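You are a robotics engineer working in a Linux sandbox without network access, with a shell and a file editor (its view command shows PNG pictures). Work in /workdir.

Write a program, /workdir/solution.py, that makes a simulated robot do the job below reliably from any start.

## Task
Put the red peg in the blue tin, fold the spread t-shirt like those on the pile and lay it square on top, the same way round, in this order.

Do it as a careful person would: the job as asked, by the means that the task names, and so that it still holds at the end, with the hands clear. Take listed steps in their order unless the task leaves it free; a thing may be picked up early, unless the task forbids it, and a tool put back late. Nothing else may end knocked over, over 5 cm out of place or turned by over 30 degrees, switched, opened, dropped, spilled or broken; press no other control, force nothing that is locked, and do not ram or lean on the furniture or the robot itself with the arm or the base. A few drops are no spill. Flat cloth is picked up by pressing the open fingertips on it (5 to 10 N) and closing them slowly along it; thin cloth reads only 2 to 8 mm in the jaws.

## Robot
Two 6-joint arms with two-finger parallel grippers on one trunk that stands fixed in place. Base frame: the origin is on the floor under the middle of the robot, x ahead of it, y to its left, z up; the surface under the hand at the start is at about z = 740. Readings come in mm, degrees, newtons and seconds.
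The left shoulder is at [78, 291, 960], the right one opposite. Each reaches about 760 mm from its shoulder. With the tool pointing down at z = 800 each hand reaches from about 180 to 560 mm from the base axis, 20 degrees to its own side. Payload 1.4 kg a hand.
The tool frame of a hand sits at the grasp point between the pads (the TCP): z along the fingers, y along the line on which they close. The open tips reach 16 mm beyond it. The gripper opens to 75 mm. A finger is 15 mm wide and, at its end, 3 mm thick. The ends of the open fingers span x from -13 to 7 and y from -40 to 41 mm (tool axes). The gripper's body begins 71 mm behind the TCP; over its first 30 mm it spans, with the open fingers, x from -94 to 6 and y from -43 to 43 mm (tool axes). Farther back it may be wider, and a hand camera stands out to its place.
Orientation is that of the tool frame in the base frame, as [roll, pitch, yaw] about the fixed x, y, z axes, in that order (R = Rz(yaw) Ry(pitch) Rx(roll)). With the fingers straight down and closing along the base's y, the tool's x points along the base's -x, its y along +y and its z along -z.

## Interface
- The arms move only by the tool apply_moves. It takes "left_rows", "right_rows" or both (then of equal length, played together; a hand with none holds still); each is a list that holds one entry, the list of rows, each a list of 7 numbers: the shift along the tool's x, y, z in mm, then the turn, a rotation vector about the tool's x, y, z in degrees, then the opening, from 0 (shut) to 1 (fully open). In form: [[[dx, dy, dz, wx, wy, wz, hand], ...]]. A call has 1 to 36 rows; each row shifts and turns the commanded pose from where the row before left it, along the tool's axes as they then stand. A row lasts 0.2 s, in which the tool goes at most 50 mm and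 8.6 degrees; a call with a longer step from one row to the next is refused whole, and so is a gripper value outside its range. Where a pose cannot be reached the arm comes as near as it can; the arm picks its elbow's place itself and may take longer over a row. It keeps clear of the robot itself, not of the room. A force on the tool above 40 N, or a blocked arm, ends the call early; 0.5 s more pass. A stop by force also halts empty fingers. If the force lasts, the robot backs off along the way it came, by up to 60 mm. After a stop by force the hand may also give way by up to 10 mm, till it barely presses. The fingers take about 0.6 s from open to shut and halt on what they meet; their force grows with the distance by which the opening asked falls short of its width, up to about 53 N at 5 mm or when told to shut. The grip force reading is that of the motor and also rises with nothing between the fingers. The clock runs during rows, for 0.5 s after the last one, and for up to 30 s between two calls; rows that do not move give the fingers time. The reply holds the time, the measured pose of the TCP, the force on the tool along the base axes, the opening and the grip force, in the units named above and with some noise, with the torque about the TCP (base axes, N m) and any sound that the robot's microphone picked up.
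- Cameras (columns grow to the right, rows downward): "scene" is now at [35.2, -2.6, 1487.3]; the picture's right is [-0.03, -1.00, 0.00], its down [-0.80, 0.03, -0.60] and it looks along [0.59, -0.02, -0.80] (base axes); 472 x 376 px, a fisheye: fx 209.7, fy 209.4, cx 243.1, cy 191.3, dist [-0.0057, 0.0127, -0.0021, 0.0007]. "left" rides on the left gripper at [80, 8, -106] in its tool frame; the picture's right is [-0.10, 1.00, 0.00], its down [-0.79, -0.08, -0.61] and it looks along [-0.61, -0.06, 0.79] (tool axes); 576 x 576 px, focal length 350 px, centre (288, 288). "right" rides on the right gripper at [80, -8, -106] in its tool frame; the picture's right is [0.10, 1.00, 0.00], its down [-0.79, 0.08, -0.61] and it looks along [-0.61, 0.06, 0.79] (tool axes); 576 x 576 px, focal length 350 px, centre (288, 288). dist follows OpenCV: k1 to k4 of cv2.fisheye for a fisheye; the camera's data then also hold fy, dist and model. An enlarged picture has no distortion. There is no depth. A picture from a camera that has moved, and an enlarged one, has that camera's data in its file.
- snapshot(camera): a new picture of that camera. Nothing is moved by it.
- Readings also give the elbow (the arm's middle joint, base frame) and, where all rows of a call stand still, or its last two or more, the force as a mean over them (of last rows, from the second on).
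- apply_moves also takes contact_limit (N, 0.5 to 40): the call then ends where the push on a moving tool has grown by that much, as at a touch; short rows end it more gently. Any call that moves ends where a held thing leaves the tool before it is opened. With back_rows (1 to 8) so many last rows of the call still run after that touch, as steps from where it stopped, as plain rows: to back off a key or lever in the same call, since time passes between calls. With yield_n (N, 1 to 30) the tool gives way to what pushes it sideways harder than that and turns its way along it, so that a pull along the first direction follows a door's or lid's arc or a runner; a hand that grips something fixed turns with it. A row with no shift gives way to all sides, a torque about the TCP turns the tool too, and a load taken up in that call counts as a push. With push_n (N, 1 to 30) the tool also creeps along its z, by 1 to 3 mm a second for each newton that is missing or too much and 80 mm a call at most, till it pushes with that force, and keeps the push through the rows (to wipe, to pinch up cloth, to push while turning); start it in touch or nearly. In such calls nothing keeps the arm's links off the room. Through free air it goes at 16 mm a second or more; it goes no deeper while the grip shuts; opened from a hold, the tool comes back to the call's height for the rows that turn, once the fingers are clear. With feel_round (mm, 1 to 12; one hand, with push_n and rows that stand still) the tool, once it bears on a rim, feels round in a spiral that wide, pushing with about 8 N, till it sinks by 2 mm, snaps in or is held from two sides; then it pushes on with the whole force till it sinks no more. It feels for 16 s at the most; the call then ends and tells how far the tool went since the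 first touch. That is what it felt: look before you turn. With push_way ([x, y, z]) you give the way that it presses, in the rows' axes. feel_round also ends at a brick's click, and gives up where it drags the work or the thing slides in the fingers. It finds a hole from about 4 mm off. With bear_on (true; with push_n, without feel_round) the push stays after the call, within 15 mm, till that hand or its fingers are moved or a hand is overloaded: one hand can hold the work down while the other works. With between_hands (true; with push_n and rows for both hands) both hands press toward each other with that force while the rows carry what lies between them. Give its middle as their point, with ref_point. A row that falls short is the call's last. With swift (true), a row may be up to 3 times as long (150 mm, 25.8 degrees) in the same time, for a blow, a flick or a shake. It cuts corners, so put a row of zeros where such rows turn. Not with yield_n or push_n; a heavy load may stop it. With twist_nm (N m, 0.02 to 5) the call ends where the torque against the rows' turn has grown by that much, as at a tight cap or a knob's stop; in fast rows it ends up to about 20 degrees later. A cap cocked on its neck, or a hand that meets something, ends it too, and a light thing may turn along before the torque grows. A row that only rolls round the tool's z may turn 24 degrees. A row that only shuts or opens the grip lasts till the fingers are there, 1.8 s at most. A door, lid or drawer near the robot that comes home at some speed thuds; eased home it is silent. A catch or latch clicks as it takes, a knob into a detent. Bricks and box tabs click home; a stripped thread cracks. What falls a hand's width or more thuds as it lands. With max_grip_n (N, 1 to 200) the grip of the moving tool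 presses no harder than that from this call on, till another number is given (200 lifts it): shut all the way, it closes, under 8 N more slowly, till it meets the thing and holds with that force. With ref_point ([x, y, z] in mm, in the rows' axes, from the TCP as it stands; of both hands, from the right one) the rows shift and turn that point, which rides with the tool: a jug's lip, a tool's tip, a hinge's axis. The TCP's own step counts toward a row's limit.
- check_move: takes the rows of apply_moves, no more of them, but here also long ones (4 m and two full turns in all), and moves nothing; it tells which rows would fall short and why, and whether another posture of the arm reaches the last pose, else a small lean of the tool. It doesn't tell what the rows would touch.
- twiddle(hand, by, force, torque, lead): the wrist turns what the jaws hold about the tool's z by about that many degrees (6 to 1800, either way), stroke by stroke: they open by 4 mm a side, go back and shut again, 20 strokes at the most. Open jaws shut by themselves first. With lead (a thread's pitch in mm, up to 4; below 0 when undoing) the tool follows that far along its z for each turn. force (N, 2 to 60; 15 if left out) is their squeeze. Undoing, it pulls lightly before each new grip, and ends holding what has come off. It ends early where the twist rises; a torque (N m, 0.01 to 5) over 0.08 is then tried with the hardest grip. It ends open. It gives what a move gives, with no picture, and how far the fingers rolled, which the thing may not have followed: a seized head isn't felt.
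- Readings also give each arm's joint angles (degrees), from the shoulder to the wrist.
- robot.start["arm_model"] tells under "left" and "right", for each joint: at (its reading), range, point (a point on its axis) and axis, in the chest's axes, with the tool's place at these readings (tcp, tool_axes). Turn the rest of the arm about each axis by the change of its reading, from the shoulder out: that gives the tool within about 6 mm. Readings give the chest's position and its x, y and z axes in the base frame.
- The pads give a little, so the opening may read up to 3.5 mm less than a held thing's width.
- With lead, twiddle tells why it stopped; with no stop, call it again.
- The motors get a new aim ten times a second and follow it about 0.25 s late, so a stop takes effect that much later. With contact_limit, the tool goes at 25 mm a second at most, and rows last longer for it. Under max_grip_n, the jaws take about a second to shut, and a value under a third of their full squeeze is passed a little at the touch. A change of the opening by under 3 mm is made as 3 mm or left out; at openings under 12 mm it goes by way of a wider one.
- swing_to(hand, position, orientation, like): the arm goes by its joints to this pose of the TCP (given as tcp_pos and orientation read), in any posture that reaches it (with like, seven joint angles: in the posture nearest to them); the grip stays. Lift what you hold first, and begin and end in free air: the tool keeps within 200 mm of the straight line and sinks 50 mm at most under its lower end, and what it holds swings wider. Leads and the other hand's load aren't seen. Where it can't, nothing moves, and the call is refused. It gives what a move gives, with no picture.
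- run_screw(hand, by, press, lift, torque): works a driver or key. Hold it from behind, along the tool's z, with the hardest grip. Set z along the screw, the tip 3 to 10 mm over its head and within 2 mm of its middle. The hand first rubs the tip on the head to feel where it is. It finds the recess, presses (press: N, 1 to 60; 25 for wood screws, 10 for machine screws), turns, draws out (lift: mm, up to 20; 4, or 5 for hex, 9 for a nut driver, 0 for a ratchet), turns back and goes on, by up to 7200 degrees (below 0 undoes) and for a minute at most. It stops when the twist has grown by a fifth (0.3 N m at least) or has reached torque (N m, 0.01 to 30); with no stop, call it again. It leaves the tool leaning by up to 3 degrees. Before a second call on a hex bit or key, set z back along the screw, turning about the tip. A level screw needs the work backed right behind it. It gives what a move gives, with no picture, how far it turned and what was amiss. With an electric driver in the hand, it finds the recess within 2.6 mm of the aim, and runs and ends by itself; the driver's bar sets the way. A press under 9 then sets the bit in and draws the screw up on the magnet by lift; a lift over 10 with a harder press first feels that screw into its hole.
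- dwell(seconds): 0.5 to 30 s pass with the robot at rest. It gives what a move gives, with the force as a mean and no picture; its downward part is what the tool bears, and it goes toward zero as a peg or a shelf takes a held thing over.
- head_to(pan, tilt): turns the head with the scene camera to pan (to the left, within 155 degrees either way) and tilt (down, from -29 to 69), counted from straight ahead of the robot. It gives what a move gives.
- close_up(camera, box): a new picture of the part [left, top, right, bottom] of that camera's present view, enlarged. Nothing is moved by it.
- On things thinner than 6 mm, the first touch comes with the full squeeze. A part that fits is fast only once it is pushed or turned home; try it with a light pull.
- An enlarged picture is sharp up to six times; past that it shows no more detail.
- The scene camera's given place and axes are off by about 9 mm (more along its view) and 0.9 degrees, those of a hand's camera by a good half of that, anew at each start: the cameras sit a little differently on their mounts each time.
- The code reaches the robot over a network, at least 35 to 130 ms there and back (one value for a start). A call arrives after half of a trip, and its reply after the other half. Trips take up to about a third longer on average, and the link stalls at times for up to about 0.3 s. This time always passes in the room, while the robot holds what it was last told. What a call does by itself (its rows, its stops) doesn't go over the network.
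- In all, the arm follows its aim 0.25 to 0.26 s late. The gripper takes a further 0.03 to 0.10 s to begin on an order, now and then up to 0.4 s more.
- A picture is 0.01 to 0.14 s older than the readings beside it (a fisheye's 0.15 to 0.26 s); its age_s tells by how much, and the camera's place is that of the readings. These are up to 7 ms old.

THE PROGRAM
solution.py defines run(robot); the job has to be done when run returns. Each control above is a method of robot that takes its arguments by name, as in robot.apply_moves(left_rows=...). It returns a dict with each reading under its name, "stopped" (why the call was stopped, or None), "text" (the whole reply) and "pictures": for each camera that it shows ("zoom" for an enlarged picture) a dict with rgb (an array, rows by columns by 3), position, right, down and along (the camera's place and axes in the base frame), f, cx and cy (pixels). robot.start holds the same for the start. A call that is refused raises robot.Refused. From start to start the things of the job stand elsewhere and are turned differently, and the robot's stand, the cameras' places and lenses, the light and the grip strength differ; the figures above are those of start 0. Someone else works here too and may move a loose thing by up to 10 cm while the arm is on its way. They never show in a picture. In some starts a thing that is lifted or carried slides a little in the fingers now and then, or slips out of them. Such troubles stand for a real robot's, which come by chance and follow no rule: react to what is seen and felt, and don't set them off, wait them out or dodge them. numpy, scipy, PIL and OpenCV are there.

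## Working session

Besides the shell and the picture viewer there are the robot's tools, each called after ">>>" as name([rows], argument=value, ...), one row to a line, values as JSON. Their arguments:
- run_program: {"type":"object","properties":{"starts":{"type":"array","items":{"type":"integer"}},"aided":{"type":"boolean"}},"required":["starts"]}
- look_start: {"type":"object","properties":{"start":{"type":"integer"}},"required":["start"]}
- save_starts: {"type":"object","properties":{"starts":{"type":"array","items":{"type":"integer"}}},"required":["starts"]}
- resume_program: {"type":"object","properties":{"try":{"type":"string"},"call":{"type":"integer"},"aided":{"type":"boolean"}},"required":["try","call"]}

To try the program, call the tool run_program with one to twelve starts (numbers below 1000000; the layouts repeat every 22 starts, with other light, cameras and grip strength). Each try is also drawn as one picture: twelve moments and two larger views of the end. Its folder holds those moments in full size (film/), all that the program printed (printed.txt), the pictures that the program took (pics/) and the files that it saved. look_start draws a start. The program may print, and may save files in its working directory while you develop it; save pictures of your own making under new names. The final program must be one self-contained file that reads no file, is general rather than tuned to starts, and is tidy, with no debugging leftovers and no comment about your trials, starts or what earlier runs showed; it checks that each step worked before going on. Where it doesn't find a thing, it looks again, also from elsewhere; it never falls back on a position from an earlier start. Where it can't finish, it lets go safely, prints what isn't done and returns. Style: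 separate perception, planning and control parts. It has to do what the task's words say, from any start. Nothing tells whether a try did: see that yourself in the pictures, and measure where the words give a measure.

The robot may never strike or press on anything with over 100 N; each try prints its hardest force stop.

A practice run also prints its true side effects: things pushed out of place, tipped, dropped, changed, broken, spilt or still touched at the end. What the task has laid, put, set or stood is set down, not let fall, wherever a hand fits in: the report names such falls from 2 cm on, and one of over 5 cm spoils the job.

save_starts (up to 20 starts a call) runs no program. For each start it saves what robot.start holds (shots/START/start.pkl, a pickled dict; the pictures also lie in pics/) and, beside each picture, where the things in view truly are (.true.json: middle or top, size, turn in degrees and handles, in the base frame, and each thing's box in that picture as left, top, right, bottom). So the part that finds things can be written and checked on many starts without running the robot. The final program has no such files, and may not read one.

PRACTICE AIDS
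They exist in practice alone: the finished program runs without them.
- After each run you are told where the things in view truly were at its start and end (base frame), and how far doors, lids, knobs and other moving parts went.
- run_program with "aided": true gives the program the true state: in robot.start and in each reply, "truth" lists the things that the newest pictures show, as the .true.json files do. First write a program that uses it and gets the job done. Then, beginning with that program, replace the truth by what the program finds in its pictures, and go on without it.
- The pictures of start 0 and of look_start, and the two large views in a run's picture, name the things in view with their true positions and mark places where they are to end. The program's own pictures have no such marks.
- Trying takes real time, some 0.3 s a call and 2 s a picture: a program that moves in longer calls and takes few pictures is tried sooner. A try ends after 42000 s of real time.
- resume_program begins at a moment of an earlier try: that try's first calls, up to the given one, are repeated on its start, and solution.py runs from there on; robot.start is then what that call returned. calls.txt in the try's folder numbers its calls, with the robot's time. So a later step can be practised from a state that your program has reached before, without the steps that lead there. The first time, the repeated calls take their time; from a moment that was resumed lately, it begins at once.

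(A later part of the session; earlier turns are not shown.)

```bash
cd /workdir; cat dev/src/30_planning.py
```

```text
# ======================================================================
# Planning
# ======================================================================

PITCHES, ROLLS = np.arange(-35.0, 56, 5), np.arange(-75.0, 76, 5)
# Balls round the parts of a hand behind its fingers: place from the fingertips, and radius.
HAND_BALLS = np.array([[77, 0, -122, 25], [-15, 25, -102, 25], [-15, -25, -102, 25],
                       [-75, 25, -102, 25], [-75, -25, -102, 25], [-47, 0, -170, 45.0]])
LINK_RADII = np.array([42.0, 38, 44, 38, 38, 50, 60, 46, 42, 42])   # from the wrist to the shoulder
PLATFORM_X, PLATFORM_Z = 162.0, 895.0       # its front and its top
LEVEL = 0.5         # a give in roll that keeps both fingertips on the cloth

Room = namedtuple("Room", "table near_edge tin pile")   # the table and the pile as outlines
# The opening before the pinch, both hands' paths, the rows at which they pause, and their
# shift after letting go.
Fold = namedtuple("Fold", "opening paths stops away")


def excess(value):
    return np.maximum(value, 0) ** 2


def hand_balls(pose):
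    return pose.tip[..., None, :] + HAND_BALLS[:, :3] @ inverse(pose.axes)


def platform_gap(pose):
    """How far a hand stays from the platform that carries the arms."""
    balls = hand_balls(pose)
    return np.min(np.maximum(balls[..., 0] - PLATFORM_X, balls[..., 2] - PLATFORM_Z) - HAND_BALLS[:, 3], -1)


def arm_balls(arm, joints):
    """The middles of balls round a hand and its arm."""
    pose, pivots, hinges = arm.chain(joints)
    shoulder, elbow, knuckle, wrist = (pivots[..., i, None, :] for i in (1, 2, 3, 4))
    shares = np.arange(4)[:, None] / 4
    return np.concatenate([hand_balls(pose), wrist, wrist + 35 * hinges[..., 4, None, :],
                           knuckle + shares * (elbow - knuckle), elbow + shares * (shoulder - elbow)], -2)


def arms_gap(first, second):
    """How far the balls round two arms stay from each other."""
    radii, gap = np.r_[HAND_BALLS[:, 3], LINK_RADII], np.inf
    first, second = np.float32(first), np.float32(second)
    for i, radius in enumerate(radii):
        offset = first - second[..., i, None, :]
        gap = np.minimum(gap, np.min(np.sqrt(np.einsum("...i,...i", offset, offset)) - radii, -1) - radius)
    return gap


def lean_costs(arm, tips, yaws, pitch=(10, 25), roll=(0, 40), floor=TABLE_Z, other=None):
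    """How awkward each lean of the hand is at each place.

    Pitch and roll each hold the wished angle and the give round it; other holds the
    balls round the other arm at each place, where that comes close.
    """
    def column(value):
        return np.broadcast_to(value, len(tips))[:, None, None]

    leans = hand_axes(0, PITCHES[:, None], ROLLS)
    pose = Pose(tips[:, None, None], turn(column(yaws)[..., None] * UP) @ leans)
    joints, margin = arm.solve(pose)
    lowest = np.min(hand_balls(Pose(np.zeros(3), leans))[..., 2] - HAND_BALLS[:, 3], -1)
    close = 0 if other is None else excess((35 - arms_gap(arm_balls(arm, joints), other[:, None, None])) / 6)
    return (((PITCHES[:, None] - column(pitch[0])) / column(pitch[1])) ** 2 + close
            + ((ROLLS - column(roll[0])) / column(roll[1])) ** 2
            + excess((9 - margin) / 2) + excess((22 - platform_gap(pose)) / 4)
            + excess((column(floor) + 25 - column(tips[:, 2]) - lowest) / 4))


def strain(arm, tips, yaws, **wishes):
    """How awkward each of these places is at its best lean."""
    return lean_costs(arm, tips, yaws, **wishes).min((1, 2))


def paired_strain(arms, ways):
    """The same for both hands at once, the right arm keeping clear of the left."""
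    left = ways["left"]
    costs = lean_costs(arms["left"], **left).reshape(len(left["tips"]), -1)
    i, j = np.divmod(costs.argmin(1), len(ROLLS))
    joints = arms["left"].solve(Pose(left["tips"], hand_axes(left["yaws"], PITCHES[i], ROLLS[j])))[0]
    return costs.min(1) + strain(arms["right"], other=arm_balls(arms["left"], joints), **ways["right"])


def hand_path(arm, tips, yaws, stiffness=(0.03, 0.004), **wishes):
    """Poses along the places that stay in reach and change their lean gently."""
    costs = lean_costs(arm, tips, yaws, **wishes)
    pitch_step = stiffness[0] * (PITCHES[:, None] - PITCHES) ** 2
    roll_step = stiffness[1] * (ROLLS[:, None] - ROLLS) ** 2
    for i in range(len(costs) - 2, -1, -1):
        ahead = np.min(costs[i + 1][None] + pitch_step[..., None], 1)
        costs[i] += np.min(ahead[:, None] + roll_step, 2)
    leans, step = [], 0
    for cost in costs:
        i, j = np.unravel_index(np.argmin(cost + step), cost.shape)
        leans.append((PITCHES[i], ROLLS[j]))
        step = pitch_step[i][:, None] + roll_step[j]
    leans = np.array(leans)
    smooth = np.r_[leans[:1], gaussian_filter1d(leans, 1.0, axis=0, mode="nearest")[1:-1], leans[1:][-1:]]
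    margins = [arm.solve(Pose(tips, hand_axes(yaws, *option.T)))[1] for option in (smooth, leans)]
    leans = np.where((margins[0] < np.minimum(margins[1], 4))[:, None], leans, smooth)
    return Pose(tips, hand_axes(yaws, *leans.T))


def paired_paths(arms, ways):
    """Paths of both hands that keep the arms apart; a way holds the arguments of hand_path."""
    paths, other = {}, None
    for hand in ("left", "right", "left"):
        paths[hand] = hand_path(arms[hand], other=other, **ways[hand])
        other = arm_balls(arms[hand], arms[hand].solve(paths[hand])[0])
    return paths


def part(path, index):
    return Pose(path.tip[index], path.axes[index])


def hand_pose(arm, tip, yaw, **wishes):
    return part(hand_path(arm, np.array([tip], float), np.array([yaw], float), **wishes), 0)


def raised(pose, by):
    return pose._replace(tip=pose.tip + by * UP)


def above(arm, pose, by):
    """The pose raised, and leaned outward as far as the arm needs there."""
    leans = turn(np.arange(0, 60, 4.0)[:, None] * toward(arm.bearing(pose.tip) - 90))
    options = Pose(np.stack([pose.tip + by * UP] * len(leans)), leans @ pose.axes)
    return part(options, np.argmax(np.minimum(arm.solve(options)[1], 3)))


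def lookout(arm, point, distance):
    """A pose from which the hand's camera looks down on a point steeply and clear of the fingers."""
    pitch, nearer = (a.ravel() for a in np.meshgrid(np.arange(-20, 50, 5.0), np.arange(0, 100, 20.0)))
    axes = hand_axes(arm.bearing(point), pitch)
    sight = (distance - nearer)[:, None] * unit(np.array([-0.3, 0, 1]))
    options = Pose(point - apply(axes, HAND_BALLS[0, :3] + sight), axes)
    cost = (pitch / 20 + nearer / 50 + excess((6 - arm.solve(options)[1]) / 2)
            + excess((25 - platform_gap(options)) / 5))
    return part(options, np.argmin(cost))


def park_pose(arm):
    """Beside the arm's base, where it hides little of the table."""
    base = arm.pivots[0]
    heading, yaw = (10.0, 0.0) if base[1] > 0 else (-68.0, -30.0)
    return Pose(at_height(base + 215 * toward(heading), 955), hand_axes(yaw))


def survey_poses(arm, shirt, spread, shot, count=12):
    """Varied poses from which a hand's camera sees the shirt's edge run two ways."""
    random = np.random.default_rng(0)
    side, tries = np.sign(arm.pivots[0, 1]), 1500
    tips = spread.point(random.uniform(-30, shirt.length, tries),
                             side * random.uniform(-0.6, 1.0, tries) * shirt.half_span,
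                             random.choice([825.0, 825.0, 880.0, 950.0], tries))
    bearing = arm.bearing(tips)
    lean = turn(random.uniform(0, 35, (tries, 1)) * toward(bearing - 90))
    poses = Pose(tips, lean @ hand_axes(bearing + random.uniform(-105, 105, tries)))
    joints, margin = arm.solve(poses)
    edge, normals = spread.point(*shirt.outline.points[::2].T), shirt.outline.normals[::2]
    own = (edge - (tips + poses.axes @ shot.origin)[:, None]) @ poses.axes @ shot.axes
    x, y = own[..., 0] / own[..., 2], own[..., 1] / own[..., 2]
    seen = (own[..., 2] > 0) & (own[..., 2] < 380) & (abs(x) < 0.75) & (y > -0.75) & (y < 0.1)
    variety = np.linalg.eigvalsh(np.einsum("pe,ei,ej->pij", 1.0 * seen, normals, normals))[:, 0]
    good = np.flatnonzero((margin > 8) & (variety > 9) & (tips[:, 0] > 240) & (platform_gap(poses) > 45))
    joints = joints[good] / [12, 10, 18, 12, 12, 40]
    chosen = [0]
    while len(chosen) < min(count, len(good)):
        chosen.append(np.argmax(norm(joints[:, None] - joints[chosen]).min(1)))
    return [part(poses, good[i]) for i in sorted(chosen, key=lambda i: joints[i, 5])]


def placements(xs, ys, headings):
    """A stack of frames with all these origins and headings."""
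    x, y, heading = (a.ravel() for a in np.meshgrid(xs, ys, headings))
    return Frame(np.c_[x, y], heading)


def some(frames, index):
    return Frame(frames.origin[index], frames.heading[index])


def spread_out(frames, local):
    """Local points (u, v) in each frame of a stack."""
    return Frame(frames.origin[:, None], frames.heading[:, None]).point(*np.asarray(local).T)


def eased(rows):
    """Shares from just over 0 to 1 that start and end slowly."""
    shares = np.arange(1, rows + 1) / rows
    return 0.4 * shares + 0.6 * np.sin(np.pi / 2 * shares) ** 2


def within_roll(arm, tips, yaws, most=100.0):
    """The yaws, or the nearest ones to which the wrist turns."""
    bearing = arm.bearing(tips)
    return bearing + np.clip(yaws - bearing, -most, most)


def between(first, second, shares, pivot):
    """Frames on the way from one to the other, on which the point pivot up u goes straight."""
    start, end = first.moved(pivot).origin, second.moved(pivot).origin
    shares = np.asarray(shares, float)
    return Frame(start + shares[..., None] * (end - start),
                 first.heading + shares * (second.heading - first.heading)).moved(-pivot)


def plan_peg(arm, peg, tin):
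    """Poses for taking the peg and for setting it down, with the same lean so it stays level."""
    yaw = arm.bearing(peg.frame.origin) + (peg.frame.heading - arm.bearing(peg.frame.origin) + 90) % 180 - 90
    tips = np.array([at_height(peg.frame.origin, TABLE_Z + 4), at_height(tin.centre, TABLE_Z + 9)])
    tips = np.r_[tips[:1], tips + 90 * UP, tips[1:]]
    yaws = np.repeat([yaw, arm.bearing(tin.centre)], 2)
    path = hand_path(arm, tips, yaws, stiffness=(1, 1), roll=(0, 3))
    return part(path, 0), part(path, 3)


def lift_and_carry(start, end, top, pivot):
    """Frames and heights in which a pinched line rises till the cloth hangs, and goes to the end."""
    rising = np.r_[0, eased(int(top / 19))]
    way = norm(end.moved(pivot).origin - start.moved(pivot).origin)
    going = eased(int(max(abs(end.heading - start.heading) / 7, way / 25, 4)))
    return between(start, end, np.r_[0 * rising, going], pivot), top * np.r_[rising, 1 + 0 * going]


class HalfFold:
    """The hem goes under the chest.

    The hands pinch both sides of the shirt at half its length and lift it till the halves
    hang together. They lay it down collar first, so the chest comes to lie on top.
    """

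    OPENING = 36.0      # of the fingers before the pinch
    INSET = 16.0        # of the pinches from the cloth's edge
    STRETCH = 10.0      # by which the hands aim farther apart than the cloth allows
    BEND = 20.0         # the length of cloth that the fold takes up
    RUN_UP = 12.0
    RELEASE = 14.0      # the fingertips' height when they let go
    SIDES = {"left": 1, "right": -1}

    def __init__(self, arms, shirt, length):
        self.arms, self.length, self.reach = arms, length, shirt.half_width - self.INSET
        self.pinches = {hand: (shirt.length - length, side * self.reach)
                        for hand, side in self.SIDES.items()}
        # (u, height) of the fingertips over the place where the doubled shirt will lie
        self.laying = resample([[length + self.RUN_UP, length + 5, 0],
                                [22, self.RELEASE + 16, 0], [0, self.RELEASE, 0]], 22.0)[:, :2]

    def lay_strain(self, pieces):
        total = 0
        for hand, side in self.SIDES.items():
            for u, height in self.laying[[0, -1]]:
                tips = pieces.point(u, side * self.reach, TABLE_Z + height)
                yaws = within_roll(self.arms[hand], tips, pieces.heading - 90 * side)
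                total += strain(self.arms[hand], tips, yaws, pitch=(15, 40), roll=(side * 20, 60))
        return total

    def plan(self, spread, piece):
        """From the pinches on the shirt in the frame spread, until it lies doubled in the frame piece."""
        line = spread.moved(self.pinches["left"][0])
        carried, height = lift_and_carry(line, piece.moved(self.laying[0, 0]), self.laying[0, 1], 0)
        headings = np.r_[carried.heading, np.full(len(self.laying), piece.heading)]
        ways = {}
        for hand, side in self.SIDES.items():
            v = side * (self.reach + self.STRETCH / 2)
            tips = np.r_[carried.point(0, v, CLOTH_Z + height),
                         piece.point(self.laying[:, 0], v, TABLE_Z + self.laying[:, 1])]
            tips[:6] += np.linspace(1, 0, 6)[:, None] * (spread.point(*self.pinches[hand]) - tips[0])
            wish = side * np.r_[0 * height, np.linspace(10, 35, len(self.laying))]
            ways[hand] = dict(tips=tips, yaws=within_roll(self.arms[hand], tips, headings - 90 * side),
                              pitch=(15, 30), roll=(wish, np.r_[LEVEL, np.full(len(tips) - 1, 40)]),
                              stiffness=(0.08, 0.004))
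        stops = len(height) + np.array([0, 4])
        return Fold(self.OPENING, paired_paths(self.arms, ways), stops, -10 * toward(piece.heading))


class SideFold:
    """Both sides of the doubled shirt go under in one go, right on the pile.

    The hands pinch both ends of the left fold line and lift the shirt. They lay its right
    side down, turn back, and lay the chest over it and over the left side, which hangs ahead.
    """

    OPENING = 52.0      # wide enough to gather all layers
    PLEAT = 7.0
    INSET = {"left": 20.0, "right": 28.0}
    TILT = 4.0          # by which the hand at the thick end stays higher, and ends farther on
    CARRY_OVER = 0.5
    STRETCH = 8.0
    TUCK = 5.0          # by which a pinch lies farther out on the cloth than its fold on the pile
    BEND = 15.0         # the length of cloth that the right fold takes up
    SHORT = 9.0         # by which the hands turn back before the pile's right edge
    SINK = 18.0         # by which the hands go straight down before they turn back
    RELEASE = 18.0
    LEAN = 35.0
    PITCH = {"left": 25.0, "right": 5.0}

    def __init__(self, arms, shirt, length, width):
        self.arms, half = arms, width / 2
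        line, end = half + self.TUCK / 2, half - self.TUCK - self.PLEAT
        self.line = line
        hem = shirt.length - length - HalfFold.BEND
        self.pinches = {"left": (self.INSET["left"], line),
                        "right": (min(length - shirt.shoulder_drop(line), hem) - self.INSET["right"], line)}
        # (v, height) of the fingertips over the pile. Going down as fast as across, they lay
        # the cloth without dragging it, and where it first touches sets the right fold.
        top, turning = shirt.half_span + line + 20, half + end + self.BEND + 4
        edge = self.SHORT - half
        self.down = resample([[top - turning + edge, top, 0], [edge, turning, 0]], 22.0)[:, :2]
        self.back = resample([[edge, turning - self.SINK, 0], [end - 18, self.RELEASE + 22, 0],
                              [end, self.RELEASE, 0]], 22.0)[:, :2]
        self.laying = np.r_[self.down, self.back]

    def pinch_strain(self, pieces):
        return paired_strain(self.arms, {
            hand: dict(tips=pieces.point(*at), yaws=pieces.heading, pitch=(self.PITCH[hand], 30), roll=(0, LEVEL))
            for hand, at in self.pinches.items()})

    def lay_strain(self, piles, top):
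        return sum(paired_strain(self.arms, {
            hand: dict(tips=piles.point(at[0], v, top + height), yaws=piles.heading, floor=top - 20,
                       pitch=(self.PITCH[hand], 35), roll=(-self.LEAN / 2, 70))
            for hand, at in self.pinches.items()}) for v, height in self.laying[[0, len(self.down) - 1, -1]])

    def plan(self, piece, target, top):
        """From the pinches on the shirt in the frame piece, until it lies in the frame target."""
        (near, far), line = (at[0] for at in self.pinches.values()), self.line
        carried, height = lift_and_carry(piece.moved(0, line), target.moved(0, self.laying[0, 0]),
                                         top + self.laying[0, 1] - CLOTH_Z, (near + far) / 2)
        yaws = np.r_[carried.heading, np.full(len(self.laying), target.heading)]
        wish = -self.LEAN * np.r_[0 * height, np.linspace(0.3, 1, len(self.laying))]
        ways = {}
        swing = np.r_[np.zeros(len(self.down)), np.linspace(0, np.pi / 2, len(self.back))]
        tilt = self.TILT / 2 * np.c_[self.CARRY_OVER * np.sin(swing), np.cos(swing)]
        for hand, u, side in (("left", near, 1), ("right", far, -1)):
            u, (v, over) = u - side * self.STRETCH / 2, (self.laying + side * tilt).T
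            tips = np.r_[carried.point(u, 0, CLOTH_Z + height), target.point(u, v, top + over)]
            tips[:6] += np.linspace(1, 0, 6)[:, None] * (piece.point(*self.pinches[hand]) - tips[0])
            ways[hand] = dict(tips=tips, yaws=yaws, pitch=(self.PITCH[hand], 25), stiffness=(0.08, 0.004),
                              roll=(wish, np.r_[LEVEL, np.full(len(tips) - 1, 40)]),
                              floor=np.where(np.arange(len(tips)) < len(height), TABLE_Z, top - 20))
        stops = len(height) + np.array([0, 3, 6, len(self.down), len(self.laying) - 3])
        return Fold(self.OPENING, paired_paths(self.arms, ways), stops, 0 * UP)


def depth_in(slab, frames, points):
    """How deep sets of points reach into a slab that lies in each of these frames."""
    offset = points[..., None, :, :2] - frames.moved(slab.length / 2).origin[:, None]
    u, v = (abs(dot(offset, toward(frames.heading + a)[:, None, :2])) for a in (0, 90))
    return np.max(np.minimum(slab.length / 2 - u, slab.width / 2 - v), -1)


def advanced(frames, along, across, angle):
    """Frames after an arc with this chord and this turn in radians."""
    half = np.degrees(angle) / 2
    return frames.moved(0 * half, 0 * half, half).moved(along, across, half)


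def arc_between(start, end):
    angle = wrap(end.heading - start.heading)
    along, across = (dot(end.origin - start.origin, toward(start.heading + angle / 2 + a)[..., :2]) for a in (0, 90))
    return along, across, np.radians(angle)


class Shove:
    """Strokes of the shut fingertips against the pile's sides that slide it over the table.

    A stroke drives the pile across itself. It can slant only a little, but it steers by
    meeting the pile off its middle, so a few strokes reach any place, as a car is parked.
    Frames lie at the pile's middle.
    """

    SPIN_RADIUS = 84.0      # how far from the pile's middle its friction acts
    SLANT = 0.17            # more, and the fingers slip along the side
    RUN_UP = 38.0
    HEIGHT = 14.0
    LEAN = {1: 18.0, -1: 27.0}      # by the way of the stroke: 1 to the left, -1 to the right

    def __init__(self, arm, slab, near_edge):
        self.arm, self.end, self.half = arm, slab.length / 2, slab.width / 2
        self.farthest, self.nearest = self.end - 40, near_edge + self.end - 10
        self.contact = {1: self.half, -1: self.half - 4}    # how far out the fingers meet the pile

    def turn_of(self, place, along, across):
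        return (place * across + np.sign(across) * self.half * along) / self.SPIN_RADIUS ** 2

    def nearest_stroke(self, along, across, angle):
        """The fingers' place along the side, and the arc that a stroke can give, for a wished arc."""
        across = np.copysign(np.maximum(abs(across), 0.1), across)
        along = np.clip(along, -self.SLANT * abs(across), self.SLANT * abs(across))
        place = (angle - self.turn_of(0, along, across)) * self.SPIN_RADIUS ** 2 / across
        return np.clip(place, -self.farthest, self.farthest), along, across

    def error(self, start, goal):
        """About how far the pile's corners are from their places."""
        along, across, angle = arc_between(start, goal)
        return np.hypot(along, abs(across) + self.end * abs(angle))

    def first_stroke(self, start, goal, way, tolerance):
        """The first of the best three strokes or fewer; none goes past the goal along the way."""
        place, slant, across = (a.ravel() for a in np.meshgrid(
            np.linspace(-1, 1, 11) * self.farthest, [-self.SLANT, 0, self.SLANT],
            np.outer([-1, 1], [10, 20, 32, 45, 60, 80, 100, 125])))
        options = np.c_[np.zeros(3), [place, slant * abs(across), across]]
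        options = options[:, abs(self.turn_of(*options)) < 0.55]
        arcs = options[1], options[2], self.turn_of(*options)

        def effort(place, along, across):
            return (across != 0) * (1 + (across / 150) ** 2 + (self.turn_of(place, along, across) / 0.5) ** 2)

        def trespass(frames):
            return (excess(way * (frames.origin[..., 1] - goal.origin[1]) / 8 - 1)
                    + excess((self.nearest - frames.origin[..., 0]) / 8))

        first = advanced(start, *arcs)
        second = advanced(Frame(first.origin[:, None], first.heading[:, None]), *arcs)
        along, across, angle = arc_between(second, goal)
        last = self.nearest_stroke(along, across, angle)
        missed = np.hypot(along - last[1], self.end * (angle - self.turn_of(*last)))
        cost = ((effort(*options) + trespass(first))[:, None] + effort(*options) + trespass(second)
                + effort(*last) + (across / 75) ** 2 + 2 * (missed / tolerance) ** 2)
        i, j = np.unravel_index(np.argmin(cost), cost.shape)
        return options[:, i or j] if i or j else np.array([part[0, 0] for part in last])

    def path(self, start, place, along, across):
        """The hand's path for a stroke, run-up and retreat included, and where it leaves the pile."""
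        side = int(np.sign(across))
        shares = np.r_[0, 0, 0, 0, eased(int(abs(across) / 11) + 2), 1]
        frames = advanced(start, *np.outer([along, across, self.turn_of(place, along, across)], shares))
        out = np.full(len(shares), self.contact[side])
        out[:4] = out[0] + np.array([1, 0.55, 0.2, 0]) * (self.half + self.RUN_UP - out[0])
        out[-1] += 25
        tips = frames.point(place, -side * out, TABLE_Z + self.HEIGHT)
        return hand_path(self.arm, tips, frames.heading, stiffness=(0.3, 0.3), pitch=(5, 25),
                         roll=(side * self.LEAN[side], 6), floor=TABLE_Z - 10), some(frames, -1)

    def learn(self, across, expected, found):
        """Take it that the fingers met the pile about as much too late as it fell short."""
        side = int(np.sign(across))
        self.contact[side] -= 0.6 * np.clip(side * arc_between(found, expected)[1], -15, 15)


def plan_places(half_fold, side_fold, shirt, spread, pile, room):
    """Where the doubled shirt and the pile should lie for the side fold."""
    length, outline = half_fold.length, shirt.doubled(half_fold.length)
    rim = outline.points[::10]
    body = np.clip(rim, [0, -shirt.half_width], [length, shirt.half_width])
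    piles = placements(room.near_edge + np.arange(120, 271, 20), np.arange(-350, -199, 25), np.arange(-45, 6, 10.0))
    along, across, angle = arc_between(pile.frame.moved(pile.length / 2), piles)
    piles = piles.moved(-pile.length / 2)
    corners = spread_out(piles, pile.frame.local(slab_corners(pile)))
    pile_cost = (excess((room.table.distance(corners).max(1) - 5) / 15) + (across / 400) ** 2
                 + (2.2 * along / np.maximum(abs(across), 100)) ** 2 + (angle / 1.0) ** 2)
    piles, pile_cost = some(piles, pile_cost < pile_cost.min() + 3), pile_cost[pile_cost < pile_cost.min() + 3]
    pieces = placements(room.near_edge + np.arange(135, 290, 25), np.arange(-100, 101, 25),
                        np.arange(-100, -49, 10.0)).moved(-length / 2)
    rims, bodies = spread_out(pieces, rim), spread_out(pieces, body)
    tin = np.stack([dot(room.tin.centre - pieces.origin, toward(pieces.heading + a)[:, :2]) for a in (0, 90)], 1)
    piece_cost = (excess((room.tin.radius + 30 - outline.distance(tin)) / 10)
                  + excess((15 - room.pile.distance(rims).min(1)) / 25)
                  + excess((room.table.distance(bodies).max(1) + 10) / 10)
                  + ((pieces.heading - spread.heading) / 90) ** 2)
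    keep = piece_cost < piece_cost.min() + 4
    pieces, rims, bodies = some(pieces, keep), rims[keep], bodies[keep]
    cost = ((piece_cost[keep] + half_fold.lay_strain(pieces) + side_fold.pinch_strain(pieces))[:, None]
            + pile_cost + side_fold.lay_strain(piles, pile.top)
            + excess((depth_in(pile, piles, rims) + 10) / 40) + excess((depth_in(pile, piles, bodies) + 20) / 10))
    i, j = np.unravel_index(np.argmin(cost), cost.shape)
    note("places", some(pieces, i).moved(length / 2), some(piles, j).moved(pile.length / 2), cost.min(), cost.shape)
    return some(pieces, i), some(piles, j)
```

```bash
cd /workdir; cat dev/src/40_control.py
```

```text
# ======================================================================
# Control
# ======================================================================

class Rig:
    """Moves the hands along paths of true poses, making up for the joints' errors."""

    # How far a joint trails its command: so many degrees, and more for each N m of load.
    DRAG = np.array([0.2, 0.1, 0.1, 0.7, 0.35, 1.4])
    DRAG_PER_LOAD = np.array([0.0, 0.12, 0.12, 0.6, 0.0, 0.0])

    def __init__(self, robot):
        self.robot, self.reading = robot, robot.start
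        self.arms = {hand: Arm(robot.start, hand) for hand in HANDS}
        self.aim = {hand: self.joints(hand) for hand in HANDS}      # true joint angles
        self.command = {hand: self.arms[hand].pose(self.aim[hand]) for hand in HANDS}
        self.sense = {hand: np.zeros(6) for hand in HANDS}          # of each joint's last motion
        self.opening = {hand: min(self.gap(hand), FULL_OPENING) for hand in HANDS}

    def call(self, name, **arguments):
        try:
            reply = getattr(self.robot, name)(**arguments)
        except self.robot.Refused as refusal:
            raise Trouble(f"the robot refused {name}: {refusal}") from refusal
        if "left_tcp_pos" in reply:
            self.reading = reply
        return reply

    def joints(self, hand):
        return np.array(self.reading[hand + "_joint angles"], float)[Arm.USED]

    def true_joints(self, hand):
        return self.joints(hand) + self.arms[hand].error(self.joints(hand))

    def pose(self, hand):
        return self.arms[hand].pose(self.true_joints(hand))

    def aimed(self, hand):
        return self.arms[hand].pose(self.aim[hand])

    def held_up(self, hand):
        """How far the fingertips stand above their aim."""
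        return self.pose(hand).tip[2] - self.aimed(hand).tip[2]

    def gap(self, hand):
        return self.reading[hand + "_finger_gap"]

    def anchor(self, hand, pose=None):
        """Send a free hand to an absolute pose, after which its command is known exactly."""
        arm = self.arms[hand]
        aim = self.aim[hand] if pose is None else arm.solve(pose)[0]
        joints = aim - arm.error(aim)
        command = arm.pose(joints)
        self.call("swing_to", hand=hand, like=np.insert(joints, 2, 0).tolist(),
                  position=(command.tip - command.axes @ FINGERTIPS).tolist(),
                  orientation=Rotation.from_matrix(command.axes).as_euler("xyz", degrees=True).tolist())
        self.sense[hand] = np.clip((joints - self.joints(hand)) / self.drag(hand, aim), -1, 1)
        self.aim[hand], self.command[hand] = aim, command

    def drag(self, hand, joints):
        return self.DRAG + self.DRAG_PER_LOAD * abs(self.arms[hand].loads(joints))

    def commands(self, hand, aims):
        """The joint commands that bring an arm to these true angles, one after the other."""
        arm, sense, senses = self.arms[hand], self.sense[hand], []
        for step in np.diff(aims, axis=0, prepend=self.aim[hand][None]):
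            sense = np.clip(sense + step / 0.25, -1, 1)
            senses.append(sense)
        joints = aims - arm.error(aims) + np.array(senses) * self.drag(hand, aims)
        return np.clip(joints, arm.limits[:, 0], arm.limits[:, 1]), sense

    def rows(self, aims, openings):
        """Rows for joint paths of equal length, split where a step would be too long."""
        paths, senses, pieces = {}, {}, 1
        for hand, path in aims.items():
            joints, senses[hand] = self.commands(hand, path)
            joints = np.r_[[self.arms[hand].solve(self.command[hand])[0]], joints]
            pose = self.arms[hand].pose(joints)
            shift = norm(np.diff(pose.tip, axis=0))
            twist = norm(turn_vector(inverse(pose.axes[:-1]) @ pose.axes[1:]))
            pieces = np.maximum(pieces, np.ceil(np.maximum(shift / 45, twist / 8.2))).astype(int)
            paths[hand] = np.c_[joints, np.r_[self.opening[hand], openings[hand]]]
        marks = np.concatenate([i + np.arange(1, n + 1) / n for i, n in enumerate(pieces)])
        rows, ends = {}, {}
        for hand, path in paths.items():
            path = np.stack([np.interp(marks, np.arange(len(path)), c) for c in path.T], 1)
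            pose, last = self.arms[hand].pose(path[:, :6]), self.command[hand]
            axes = np.r_[[last.axes], pose.axes]
            centres = np.r_[[last.tip], pose.tip] - axes @ FINGERTIPS
            back = inverse(axes[:-1])
            rows[hand] = np.c_[apply(back, np.diff(centres, axis=0)), turn_vector(back @ axes[1:]),
                               np.clip(path[:, 6] / FULL_OPENING, 0, 1)]
            ends[hand] = Pose(pose.tip[-1], pose.axes[-1]), senses[hand]
        return rows, ends

    def play(self, aims, opening=None, **options):
        """Run the arms through true joint angles, a row each; opening in mm, one or one a row."""
        count = len(next(iter(aims.values())))
        openings = {hand: np.broadcast_to(self.opening[hand] if opening is None else opening, count)
                    for hand in aims}
        rows, ends = self.rows(aims, openings)
        for first in range(0, len(next(iter(rows.values()))), 36):
            reply = self.call("apply_moves", **options, **{
                hand + "_rows": [part[first:first + 36].tolist()] for hand, part in rows.items()})
            short = [line for line in reply["text"].splitlines() if "out of reach" in line]
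            if reply["stopped"] or short:
                for hand in aims:
                    self.aim[hand] = self.true_joints(hand)
                    self.command[hand] = self.arms[hand].pose(self.joints(hand))
                raise Trouble("a move ended early: " + (reply["stopped"] or short[0]))
        for hand in aims:
            self.command[hand], self.sense[hand] = ends[hand]
            self.aim[hand], self.opening[hand] = aims[hand][-1], openings[hand][-1]

    def solve(self, paths):
        aims = {}
        for hand, path in paths.items():
            aims[hand], margin = self.arms[hand].solve(path)
            if np.min(margin) < -5:
                raise Trouble(f"the {hand} hand cannot reach where it should go")
        return aims

    def follow(self, paths, opening=None, **options):
        self.play(self.solve(paths), opening, **options)

    def shift(self, offsets, rows, opening=None, **options):
        """Move hands straight by these offsets in so many rows."""
        shares = np.arange(1, rows + 1)[:, None] / rows
        poses = {hand: self.aimed(hand) for hand in offsets}
        self.follow({hand: Pose(pose.tip + shares * offsets[hand], np.stack([pose.axes] * rows))
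                     for hand, pose in poses.items()}, opening, **options)

    def travel(self, goals, opening=None, rows=2, **options):
        """Move hands to poses in so many rows or more, never lower than the start or the goal."""
        ends = self.solve(goals)
        rows = max(rows, *(int(np.ceil(abs(end - self.aim[hand]).max() / 6)) for hand, end in ends.items()))
        shares = np.arange(1, rows + 1)[:, None] / rows
        aims = {}
        for hand, end in ends.items():
            path = self.arms[hand].pose(self.aim[hand] + shares * (end - self.aim[hand]))
            floor = min(self.aimed(hand).tip[2], goals[hand].tip[2])
            aims[hand] = self.arms[hand].solve(path._replace(
                tip=at_height(path.tip, np.maximum(path.tip[:, 2], floor))))[0]
        self.play(aims, opening, **options)

    def settle(self, hands, tolerance=2.0):
        """Nudge free hands until their fingertips are over the places aimed at."""
        goals = {hand: self.aim[hand] for hand in hands}
        nudges = {hand: np.zeros(6) for hand in hands}
        for _ in range(3):
            off = [hand for hand in hands
                   if norm((self.pose(hand).tip - self.arms[hand].pose(goals[hand]).tip)[:2]) > tolerance]
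            if not off:
                break
            for hand in off:
                nudges[hand] += 0.8 * (goals[hand] - self.true_joints(hand))
            self.play({hand: (goals[hand] + nudges[hand])[None] for hand in off})


class Hands:
    """The moves by which the hands come to their work, hold cloth and leave it."""

    HOVER = 25.0            # the fingertips' height over a place before they go down on it
    PRESS_DEPTH = 11.0      # aiming so far under the cloth presses on it with 5 to 10 N
    CLOTH_GAP = 1.0         # the jaws read at least this with cloth between them

    def __init__(self, rig):
        self.rig, self.arms = rig, rig.arms

    def park(self, *hands):
        self.rig.travel({hand: park_pose(self.arms[hand]) for hand in hands or HANDS})

    def withdraw(self):
        """Lift the hands clear and park them afresh, wherever a move has left them."""
        rig = self.rig
        for hand in HANDS:
            with suppress(Trouble):
                if rig.aimed(hand).tip[2] < PLATFORM_Z:
                    rig.travel({hand: above(self.arms[hand], rig.aimed(hand), 85)}, rows=3)
        for hand in HANDS:
            with suppress(Trouble):
                self.park(hand)
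            rig.anchor(hand, park_pose(self.arms[hand]))

    def lower(self, hand, pose, height):
        """Come down on a pose from so high; tells how far something holds the hand up."""
        self.rig.travel({hand: raised(pose, height)})
        self.rig.settle([hand])
        self.rig.shift({hand: -height * UP}, 4)
        return self.rig.held_up(hand)

    def hover(self, paths, opening):
        """Bring the open fingertips just over the starts of these paths, one hand after the other."""
        starts = {hand: part(path, 0) for hand, path in paths.items()}
        for hand in sorted(starts, reverse=True):
            self.rig.travel({hand: above(self.arms[hand], starts[hand], 65)}, opening, max_grip_n=200)
        self.rig.travel({hand: above(self.arms[hand], pose, self.HOVER) for hand, pose in starts.items()})
        self.rig.settle(list(paths))

    def pinch(self, paths, opening, deeper):
        """Pinch the cloth at the starts of the paths, and lift it as far as their third rows."""
        depth = self.PRESS_DEPTH + deeper
        self.rig.travel({hand: raised(part(path, 0), -depth) for hand, path in paths.items()}, rows=3)
        note("pressed", {hand: (self.rig.pose(hand).tip - self.rig.aimed(hand).tip, self.rig.reading[hand + "_contact_force"][2]) for hand in paths})
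        closing = np.r_[np.arange(opening - 9, 0, -9), np.zeros(4)]
        moves = {hand: part(path, np.r_[np.zeros(len(closing), int), 1, 2]) for hand, path in paths.items()}
        for move in moves.values():
            move.tip[:-2, 2] -= depth + np.linspace(0.3, 2.1, len(closing))
        self.rig.follow(moves, np.r_[closing, 0, 0])
        note("pinched", {hand: (self.rig.pose(hand).tip - self.rig.aimed(hand).tip, self.rig.gap(hand)) for hand in paths})

    def check_grip(self, least_gaps=None):
        for hand in HANDS:
            if self.rig.gap(hand) < (least_gaps or {}).get(hand, self.CLOTH_GAP):
                raise Trouble(f"the {hand} hand does not hold the cloth")

    def carry(self, paths, stops):
        """Follow the paths on from the pinch; at each stop make up for how far the hands stray."""
        trims = {hand: np.zeros((2, 3)) for hand in paths}
        for first, last in zip((3, *stops), (*stops, len(paths["left"].tip))):
            self.check_grip()
            moves = {hand: part(path, np.s_[first:last]) for hand, path in paths.items()}
            ramp = np.minimum(np.arange(1, last - first + 1) / 2, 1)[:, None]
            self.rig.follow({hand: move._replace(tip=move.tip + trims[hand][0] + ramp * trims[hand][1])
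                             for hand, move in moves.items()})
            line = unit(moves["right"].tip[-1] - moves["left"].tip[-1])
            for hand, move in moves.items():
                stray = move.tip[-1] - self.rig.pose(hand).tip
                trims[hand] = np.array([trims[hand].sum(0), 0.8 * (stray - line * dot(stray, line))])
            note("carried", {hand: (self.rig.pose(hand).tip - move.tip[-1], self.rig.gap(hand)) for hand, move in moves.items()})

    def take_back(self, paths):
        """Go back along the paths, which lays the cloth where it was picked up."""
        row = np.argmin(sum(norm(path.tip - self.rig.aimed(hand).tip) for hand, path in paths.items()))
        self.rig.follow({hand: part(path, np.r_[row:0:-1, 0]) for hand, path in paths.items()})

    def let_go(self, away):
        """Open the fingers a little and draw them out of the cloth."""
        moves = {}
        for hand in HANDS:
            pose = self.rig.aimed(hand)
            back = np.array([0, 0, 0, 0, 0.3, 0.65, 1])[:, None]
            tips = pose.tip + back * (away - 30 * pose.axes[:, 2]) + back ** 2 * 25 * UP
            moves[hand] = Pose(tips, np.stack([pose.axes] * len(tips)))
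            moves[hand].tip[:4, 2] += 0.3 * np.arange(1, 5)
        self.rig.follow(moves, 20)

    def fold(self, fold, deeper, least_gaps=None):
        """Play a planned fold from the hover on; if it goes wrong, lay the cloth back."""
        try:
            self.pinch(fold.paths, fold.opening, deeper)
            self.check_grip(least_gaps)
            self.carry(fold.paths, fold.stops)
        except Trouble:
            with suppress(Trouble):
                self.take_back(fold.paths)
            self.let_go(0 * UP)
            raise
        self.let_go(fold.away)
        self.park()

    def stroke(self, hand, path):
        """Come down beside the pile with shut fingers, push along the path and park."""
        rig, arm = self.rig, self.arms[hand]
        rig.travel({hand: above(arm, part(path, 0), 85)}, 0)
        rig.travel({hand: part(path, 0)}, rows=4)
        note("beside", rig.held_up(hand))
        if rig.held_up(hand) > 16:
            raise Trouble("the fingers met something beside the pile")
        rig.follow({hand: part(path, np.s_[1:])})
        rig.travel({hand: above(arm, part(path, -1), 85)}, rows=3)
        self.park(hand)


class Eyes:
    """Takes pictures and places their cameras where the calibration found them."""

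    def __init__(self, rig):
        self.rig = rig
        self.scene_error = np.zeros(6)
        self.shifts = {hand: np.zeros(3) for hand in HANDS}
        self.mounts = {hand: np.eye(3) for hand in HANDS}
        self.fisheye = None

    def aim_head(self, pan, tilt):
        self.rig.call("head_to", pan=pan, tilt=tilt)
        self.fisheye = self.rig.call("snapshot", camera="scene")["pictures"]["scene"]

    def scene(self, points, margin=8):
        """An enlarged view of the part of the scene that holds these points."""
        pixels = fisheye_pixels(self.fisheye, points)
        middle, half = (pixels.max(0) + pixels.min(0)) / 2, np.ptp(pixels, axis=0).max() / 2 + margin
        size = np.array(self.fisheye["rgb"].shape[1::-1])
        box = np.r_[np.clip(middle - max(half, 30), 0, size), np.clip(middle + max(half, 30), 0, size)]
        view = View(self.rig.call("close_up", camera="scene", box=box.astype(int).tolist())["pictures"]["zoom"])
        return self.corrected(view)

    def corrected(self, view):
        view.origin = view.origin + self.scene_error[:3]
        view.axes = turn(self.scene_error[3:]) @ view.axes
        return view

    def shot(self, hand):
        """A hand's picture with its camera as given."""
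        view = View(self.rig.call("snapshot", camera=hand)["pictures"][hand])
        joints = self.rig.joints(hand)
        read = self.rig.arms[hand].pose(joints)
        return Shot(joints, (view.origin - read.tip) @ read.axes, read.axes.T @ view.axes, view)

    def hand(self, hand):
        shot, pose = self.shot(hand), self.rig.pose(hand)
        axes = pose.axes @ self.mounts[hand]
        shot.view.origin = pose.tip + axes @ (shot.origin + self.shifts[hand])
        shot.view.axes = axes @ shot.axes
        return shot.view
```

```bash
cd /workdir; cat dev/src/50_job.py
```

```text
# ======================================================================
# The job
# ======================================================================

WORK_AREA = np.array([[x, y, TABLE_Z] for x in (180, 850) for y in (-800, 450)], float)
LEFT_AREA = np.array([[x, y, TABLE_Z] for x in (180, 850) for y in (-400, 500)], float)
HEAD_AIMS = ((-15, 58), (-25, 55), (-5, 55))        # pan and tilt
LOOKOUTS = np.array([[x, y, TABLE_Z] for x in (400, 600) for y in (350, 150)], float)
PEG_GAPS = (9.0, 24.0)                  # between which the jaws read with the peg in them
ALL_LAYERS = 4.6                        # the least that they read with the hem and the chest
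EXTRA_LENGTH, EXTRA_WIDTH = 4.0, 6.0    # by which the pile is larger than its rounded edges show
SHRINK = -5.0                            # by which the thick end of the laid shirt draws back


def around(points, margin):
    """The corners of a level box that holds the points with a margin."""
    low, high = points.min(0) - margin, points.max(0) + margin
    return np.array([[x, y, points[0, 2]] for x in (low[0], high[0]) for y in (low[1], high[1])])


class Job:
    """The steps of the job. Each is told how many attempts at it have failed."""

    def __init__(self, robot):
        self.rig = Rig(robot)
        self.arms, self.hands, self.eyes = self.rig.arms, Hands(self.rig), Eyes(self.rig)
        self.table = self.tin = self.pile = None
        self.shirt = self.motif = self.spread = self.doubled = None
        self.work_place = None      # the frame to which the pile is slid for the fold
        self.home = None            # the frame in which it belongs, once it has been slid

    def persist(self, step, attempts=3):
        for failed in range(attempts):
            try:
                return step(failed)
            except Trouble as trouble:
                note("TROUBLE", step.__name__, trouble)
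                self.hands.withdraw()
                if failed == attempts - 1:
                    raise

    # ---- getting to know the scene ----

    def get_ready(self, failed):
        """Find the table and the shirts, and calibrate the arms and cameras on the spread one."""
        rig, eyes = self.rig, self.eyes
        eyes.aim_head(*HEAD_AIMS[failed])
        for hand in HANDS:
            rig.anchor(hand, park_pose(self.arms[hand]))
        wide = eyes.scene(WORK_AREA)
        table = find_table(wide)
        spread, piled = find_shirts(wide, table)
        scene = eyes.scene(wide.on_level(spread, CLOTH_Z))
        border = smoothed(border_round(scene, wide.on_level(centroid_of(spread), CLOTH_Z)))
        self.trace_shirt(scene, border)
        shots = {hand: self.survey(hand) for hand in HANDS}
        eyes.scene_error, eyes.mounts, misfit = calibrate(self.arms, shots, eyes.shifts, scene, border)
        note("calibrated", misfit, eyes.scene_error, eyes.shifts, [a.offset for a in self.arms.values()])
        for hand in HANDS:
            rig.aim[hand] = rig.true_joints(hand)
        if misfit > 2:
            raise Trouble("the cameras do not agree on where the shirt lies")
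        self.trace_shirt(eyes.corrected(scene), border)
        self.table = find_table(eyes.corrected(wide))
        self.pile = self.measure_pile(wide.on_level(piled, TABLE_Z + 30))
        note("shirt", self.spread, self.shirt.length, self.shirt.half_width, self.shirt.half_span, self.shirt.print_at, "pile", self.pile, slab_middle(self.pile))

    def survey(self, hand):
        """A hand's pictures of the shirt's edge from varied poses."""
        shots = [self.eyes.shot(hand)]
        for pose in survey_poses(self.arms[hand], self.shirt, self.spread, shots[0]):
            self.rig.travel({hand: pose}, FULL_OPENING)
            self.rig.call("dwell", seconds=0.5)
            shots.append(self.eyes.shot(hand))
        self.hands.park(hand)
        self.eyes.shifts[hand] = fingertip_shift(shots, self.rig.gap(hand))
        return shots

    def trace_shirt(self, view, border):
        points = view.on_level(border, CLOTH_Z)
        self.spread = shirt_frame(points)
        print_at = self.spread.local(view.on_level(find_print(view, border), CLOTH_Z))[0]
        self.shirt = Shirt(self.spread.local(points), print_at)
        self.motif = Motif(view, self.spread.moved(print_at))

    def find_motif(self, guess, z):
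        """A view of the print that should lie near the frame guess, and its frame there."""
        for reach, swing in ((60, 36), (132, 60)):
            view = self.eyes.scene(around(guess.point([0], [0], z), reach + 110))
            frame, likeness = self.motif.locate(view, guess, z, reach, swing)
            note("motif", guess.local(frame.origin), frame.heading - guess.heading, likeness)
            if likeness > Motif.LIKE:
                return view, frame
        raise Trouble("a shirt's print is not to be seen")

    def look_down_on(self, scene, motif, z):
        """The true place of a print that the scene view shows, from the right hand's view of it."""
        guess = motif.point(0, 0, z)
        self.rig.travel({"right": lookout(self.arms["right"], motif.point(45, 0, z), 300)})
        self.rig.call("dwell", seconds=0.5)
        view = self.eyes.hand("right")
        self.hands.park("right")
        seen, likeness = self.motif.locate(view, motif, z, 45, 6)
        middle = crossing([(scene, scene.pixels(guess)), (view, view.pixels(seen.point(0, 0, z)))])
        note("print", guess, middle, likeness, seen.heading - motif.heading)
        if likeness < Motif.LIKE:
            raise Trouble("the hand's camera does not find the print on the pile")
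        return middle

    def measure_pile(self, rough):
        """The pile's top shirt; its print gives its height, from two cameras, and its way round."""
        z = rough[0, 2]
        scene = self.eyes.scene(rough, 10)
        motif = self.motif.locate(scene, Frame(centroid_of(rough), 0.0), z, 90, 180)[0]
        top = self.look_down_on(scene, motif, z)[2]
        return measure_slab(scene, self.motif.locate(scene, motif, top, 30, 6)[0], top)

    def track_pile(self, guess):
        """Find the pile near the frame guess."""
        pile = self.pile
        motif = self.find_motif(guess.moved(pile.print_at), pile.top)[1]
        self.pile = pile._replace(frame=motif.moved(-pile.print_at))

    def room(self):
        table = Outline(self.table)
        near_edge = self.spread.origin[0] + table.distance(self.spread.origin)
        return Room(table, near_edge, self.tin, Outline(slab_corners(self.pile)))

    # ---- the peg ----

    def peg_in(self, view):
        chest = self.spread.point(self.shirt.print_at + np.array([-85, -85, 60, 60]), [-70, 70, 70, -70])
        prints = view.covered_by(chest) | view.covered_by(slab_corners(self.pile))
        return find_peg(view, view.covered_by(self.table) & ~prints)

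    def tin_in(self, view):
        return find_tin(view, view.covered_by(self.table), self.tin)

    def seek(self, find, name):
        """Look for a thing with the head, then with the left hand from one place after another."""
        self.hands.park("left")
        thing = find(self.eyes.scene(LEFT_AREA))
        for point in LOOKOUTS:
            if thing is None:
                self.rig.travel({"left": lookout(self.arms["left"], point, 330)})
                thing = find(self.eyes.hand("left")) or find(self.eyes.scene(LEFT_AREA))
        if thing is None:
            raise Trouble(f"the {name} is not to be seen")
        return thing

    def approach(self, thing, find, name, pose_at, heights, opening=None):
        """Come down over a thing by the hand's camera; start over where it has moved."""
        for _ in range(4):
            for height in heights:
                self.rig.travel({"left": above(self.arms["left"], pose_at(thing), height)}, opening)
                seen = find(self.eyes.hand("left"))
                note(name, thing, "->", seen)
                if seen is None or norm(seen.centre - thing.centre) > 20:
                    break
                thing = seen
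            else:
                return thing
            self.rig.travel({"left": above(self.arms["left"], pose_at(thing), heights[0])})
            thing = seen or self.seek(find, name)
        raise Trouble(f"the {name} does not stay in its place")

    def holds_peg(self):
        return self.rig.opening["left"] == 0 and PEG_GAPS[0] < self.rig.gap("left") < PEG_GAPS[1]

    def peg_is_in(self, peg):
        return peg is not None and norm(peg.centre - self.tin.centre) < 0.6 * self.tin.radius

    def take_peg(self, peg):
        """Pick the peg up; returns it as it lay."""
        def grasp(found):
            return plan_peg(self.arms["left"], found, self.tin)[0]

        peg = self.approach(peg, self.peg_in, "peg", grasp, (90, 35), 50)
        if self.hands.lower("left", grasp(peg), 28) > 9:
            raise Trouble("the fingers came down on the peg")
        note("at peg", self.rig.held_up("left"))
        self.rig.shift({"left": 0 * UP}, 1, 0, max_grip_n=20)
        self.rig.shift({"left": 15 * UP}, 1)
        if not self.holds_peg():
            self.rig.shift({"left": -15 * UP}, 2)
            self.release_peg()
            raise Trouble("the fingers missed the peg")
        return peg

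    def release_peg(self):
        self.rig.shift({"left": 0 * UP}, 1, min(self.rig.gap("left") + 14, FULL_OPENING), max_grip_n=200)
        self.rig.shift({"left": 50 * UP}, 2)
        self.rig.travel({"left": above(self.arms["left"], self.rig.aimed("left"), 40)})

    def put_peg(self, peg):
        """Set the peg down in the tin, or else back where it lay."""
        def over(tin):
            return plan_peg(self.arms["left"], peg, tin)[1]

        try:
            self.rig.shift({"left": 60 * UP}, 2)
            self.tin = self.approach(self.tin, self.tin_in, "tin", over, (75, 55))
            if not self.holds_peg():
                raise Trouble("the peg slipped out of the fingers")
            if self.hands.lower("left", over(self.tin), 50) > 16:
                raise Trouble("the peg met the tin's rim")
            note("at tin", self.rig.held_up("left"))
        except Trouble:
            self.hands.withdraw()
            if self.holds_peg():
                self.hands.lower("left", raised(plan_peg(self.arms["left"], peg, self.tin)[0], 3), 75)
                self.release_peg()
            raise
        self.release_peg()

    def peg_to_tin(self, failed):
        self.tin = self.seek(self.tin_in, "tin")
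        peg = self.seek(self.peg_in, "peg")
        if not self.peg_is_in(peg):
            self.put_peg(self.take_peg(peg))
            view = self.eyes.hand("left")
            self.tin, peg = self.tin_in(view) or self.tin, self.peg_in(view)
            note("in tin", self.tin, peg)
            if not self.peg_is_in(peg):
                raise Trouble("the peg is not in the tin")
        self.hands.park("left")

    # ---- the shirt ----

    def check_unmoved(self, motif, z):
        """Make sure, with the hands over the cloth, that its print still lies in the frame motif."""
        if norm(self.find_motif(motif, z)[1].origin - motif.origin) > 8:
            raise Trouble("the shirt has moved")

    def fold_half(self, failed):
        """Fold the hem under the chest."""
        shirt, length = self.shirt, self.pile.length + EXTRA_LENGTH
        motif = self.find_motif(self.spread.moved(shirt.print_at), CLOTH_Z)[1]
        self.spread = motif.moved(-shirt.print_at)
        view = self.eyes.scene(self.spread.point(*shirt.outline.points.T))
        ruffled = misshape(view, self.spread, shirt.outline)
        note("misshape", ruffled)
        if ruffled > 25:
            raise Trouble("the shirt does not lie spread out")
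        self.track_pile(self.pile.frame)
        half_fold = HalfFold(self.arms, shirt, length)
        side_fold = SideFold(self.arms, shirt, length, self.pile.width + EXTRA_WIDTH)
        self.doubled, self.work_place = plan_places(
            half_fold, side_fold, shirt, self.spread, self.pile, self.room())
        fold = half_fold.plan(self.spread, self.doubled)
        self.hands.hover(fold.paths, fold.opening)
        self.check_unmoved(motif, CLOTH_Z)
        self.hands.fold(fold, 2.0 * failed)
        peek(self, self.doubled.moved(110), True, 170, 1.8, "piece")
        self.find_doubled()

    def find_doubled(self):
        """Measure the doubled shirt; returns its length and how far up it the print lies."""
        chest, z = self.shirt.length - self.shirt.print_at, CLOTH_Z + 3
        view, motif = self.find_motif(self.doubled.moved(self.pile.length - chest), z)
        print_at = lower_edge(view, motif, z, np.r_[65:100:5])
        note("doubled", motif.moved(-print_at), print_at + chest, [lower_edge(view, motif, z, [v]) for v in (-90, 90)])
        if abs(print_at + chest - self.pile.length - EXTRA_LENGTH) > 25:
            raise Trouble("the shirt is not doubled to the length of the pile")
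        self.doubled = motif.moved(-print_at)
        return print_at + chest, print_at

    def shove_pile(self, goal, way, tolerance):
        """Slide the pile into the frame goal, which lies to the left (way 1) or right (-1)."""
        self.track_pile(self.pile.frame)
        middle = self.pile.length / 2
        shove, goal = Shove(self.arms["right"], self.pile, self.room().near_edge), goal.moved(middle)
        for _ in range(8):
            start = self.pile.frame.moved(middle)
            if shove.error(start, goal) < tolerance:
                return
            stroke = shove.first_stroke(start, goal, way, tolerance)
            path, end = shove.path(start, *stroke)
            self.pile = self.pile._replace(frame=between(start, end, 0.5, 0).moved(-middle))
            self.hands.stroke("right", path)
            self.track_pile(end.moved(-middle))
            note("stroke", int(np.sign(stroke[2])), arc_between(start, end), "did", arc_between(start, self.pile.frame.moved(middle)), "at", stroke[0], shove.contact[np.sign(stroke[2])], "left", shove.error(self.pile.frame.moved(middle), goal))
            shove.learn(stroke[2], end, self.pile.frame.moved(middle))
        if shove.error(self.pile.frame.moved(middle), goal) > tolerance + 12:
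            raise Trouble("the pile does not slide to its place")

    def fetch_pile(self, failed):
        """Bring the pile within reach of both hands."""
        self.home = self.home or self.pile.frame
        note("truth", truth(self))
        self.shove_pile(self.work_place, 1, 22)
        peek(self, self.pile.frame.moved(self.pile.length / 2), True, 160, 0.9, "pile", self.pile.top, self.pile)

    def fold_sides(self, failed):
        """Fold both sides under while laying the shirt on the pile."""
        self.track_pile(self.pile.frame)
        length, print_at = self.find_doubled()
        side_fold = SideFold(self.arms, self.shirt, length, self.pile.width + EXTRA_WIDTH)
        target = self.pile.frame.moved((self.pile.length - length) / 2 - SHRINK)
        fold = side_fold.plan(self.doubled, target, self.pile.top)
        self.hands.hover(fold.paths, fold.opening)
        self.check_unmoved(self.doubled.moved(print_at), CLOTH_Z + 3)
        self.hands.fold(fold, 2.0 * failed, {"right": ALL_LAYERS} if failed < 2 else None)
        self.laid = target.moved(print_at)

    def check_laid(self, failed):
        """From now on the pile is followed by the print of its new top shirt."""
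        pile, z = self.pile, self.pile.top + 25
        scene, motif = self.find_motif(self.laid, z)
        middle = self.look_down_on(scene, motif, z)
        motif = Frame(middle[:2], motif.heading)
        note("packet print off", self.laid.local(middle), motif.heading - self.laid.heading, middle[2] - pile.top)
        peek(self, pile.frame.moved(pile.length / 2), True, 160, 0.9, "packet", middle[2] - 12, pile)
        inspect(self)
        frame = motif.moved(-pile.print_at)
        self.home = self.home.moved(*pile.frame.local(frame.origin), frame.heading - pile.frame.heading)
        self.pile = pile._replace(frame=frame, top=middle[2])

    def return_pile(self, failed):
        self.shove_pile(self.home, -1, 8)
        self.home = None
        peek(self, self.pile.frame.moved(self.pile.length / 2), True, 160, 0.9, "final", self.pile.top, self.pile)


def run(robot):
    job = Job(robot)
    undone = ["putting the peg in the tin", "folding the shirt and laying it on the pile"]
    try:
        job.persist(job.get_ready, len(HEAD_AIMS))
        job.persist(job.peg_to_tin, 5)
        undone.pop(0)
        for step in (job.fold_half, job.fetch_pile, job.fold_sides, job.check_laid):
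            job.persist(step)
    except Trouble as trouble:
        print(f"Not done: {'; '.join(undone)} ({trouble}).")
    if job.home is not None:
        try:
            job.persist(job.return_pile)
        except Trouble as trouble:
            print(f"Not done: sliding the pile back to its place ({trouble}).")
```

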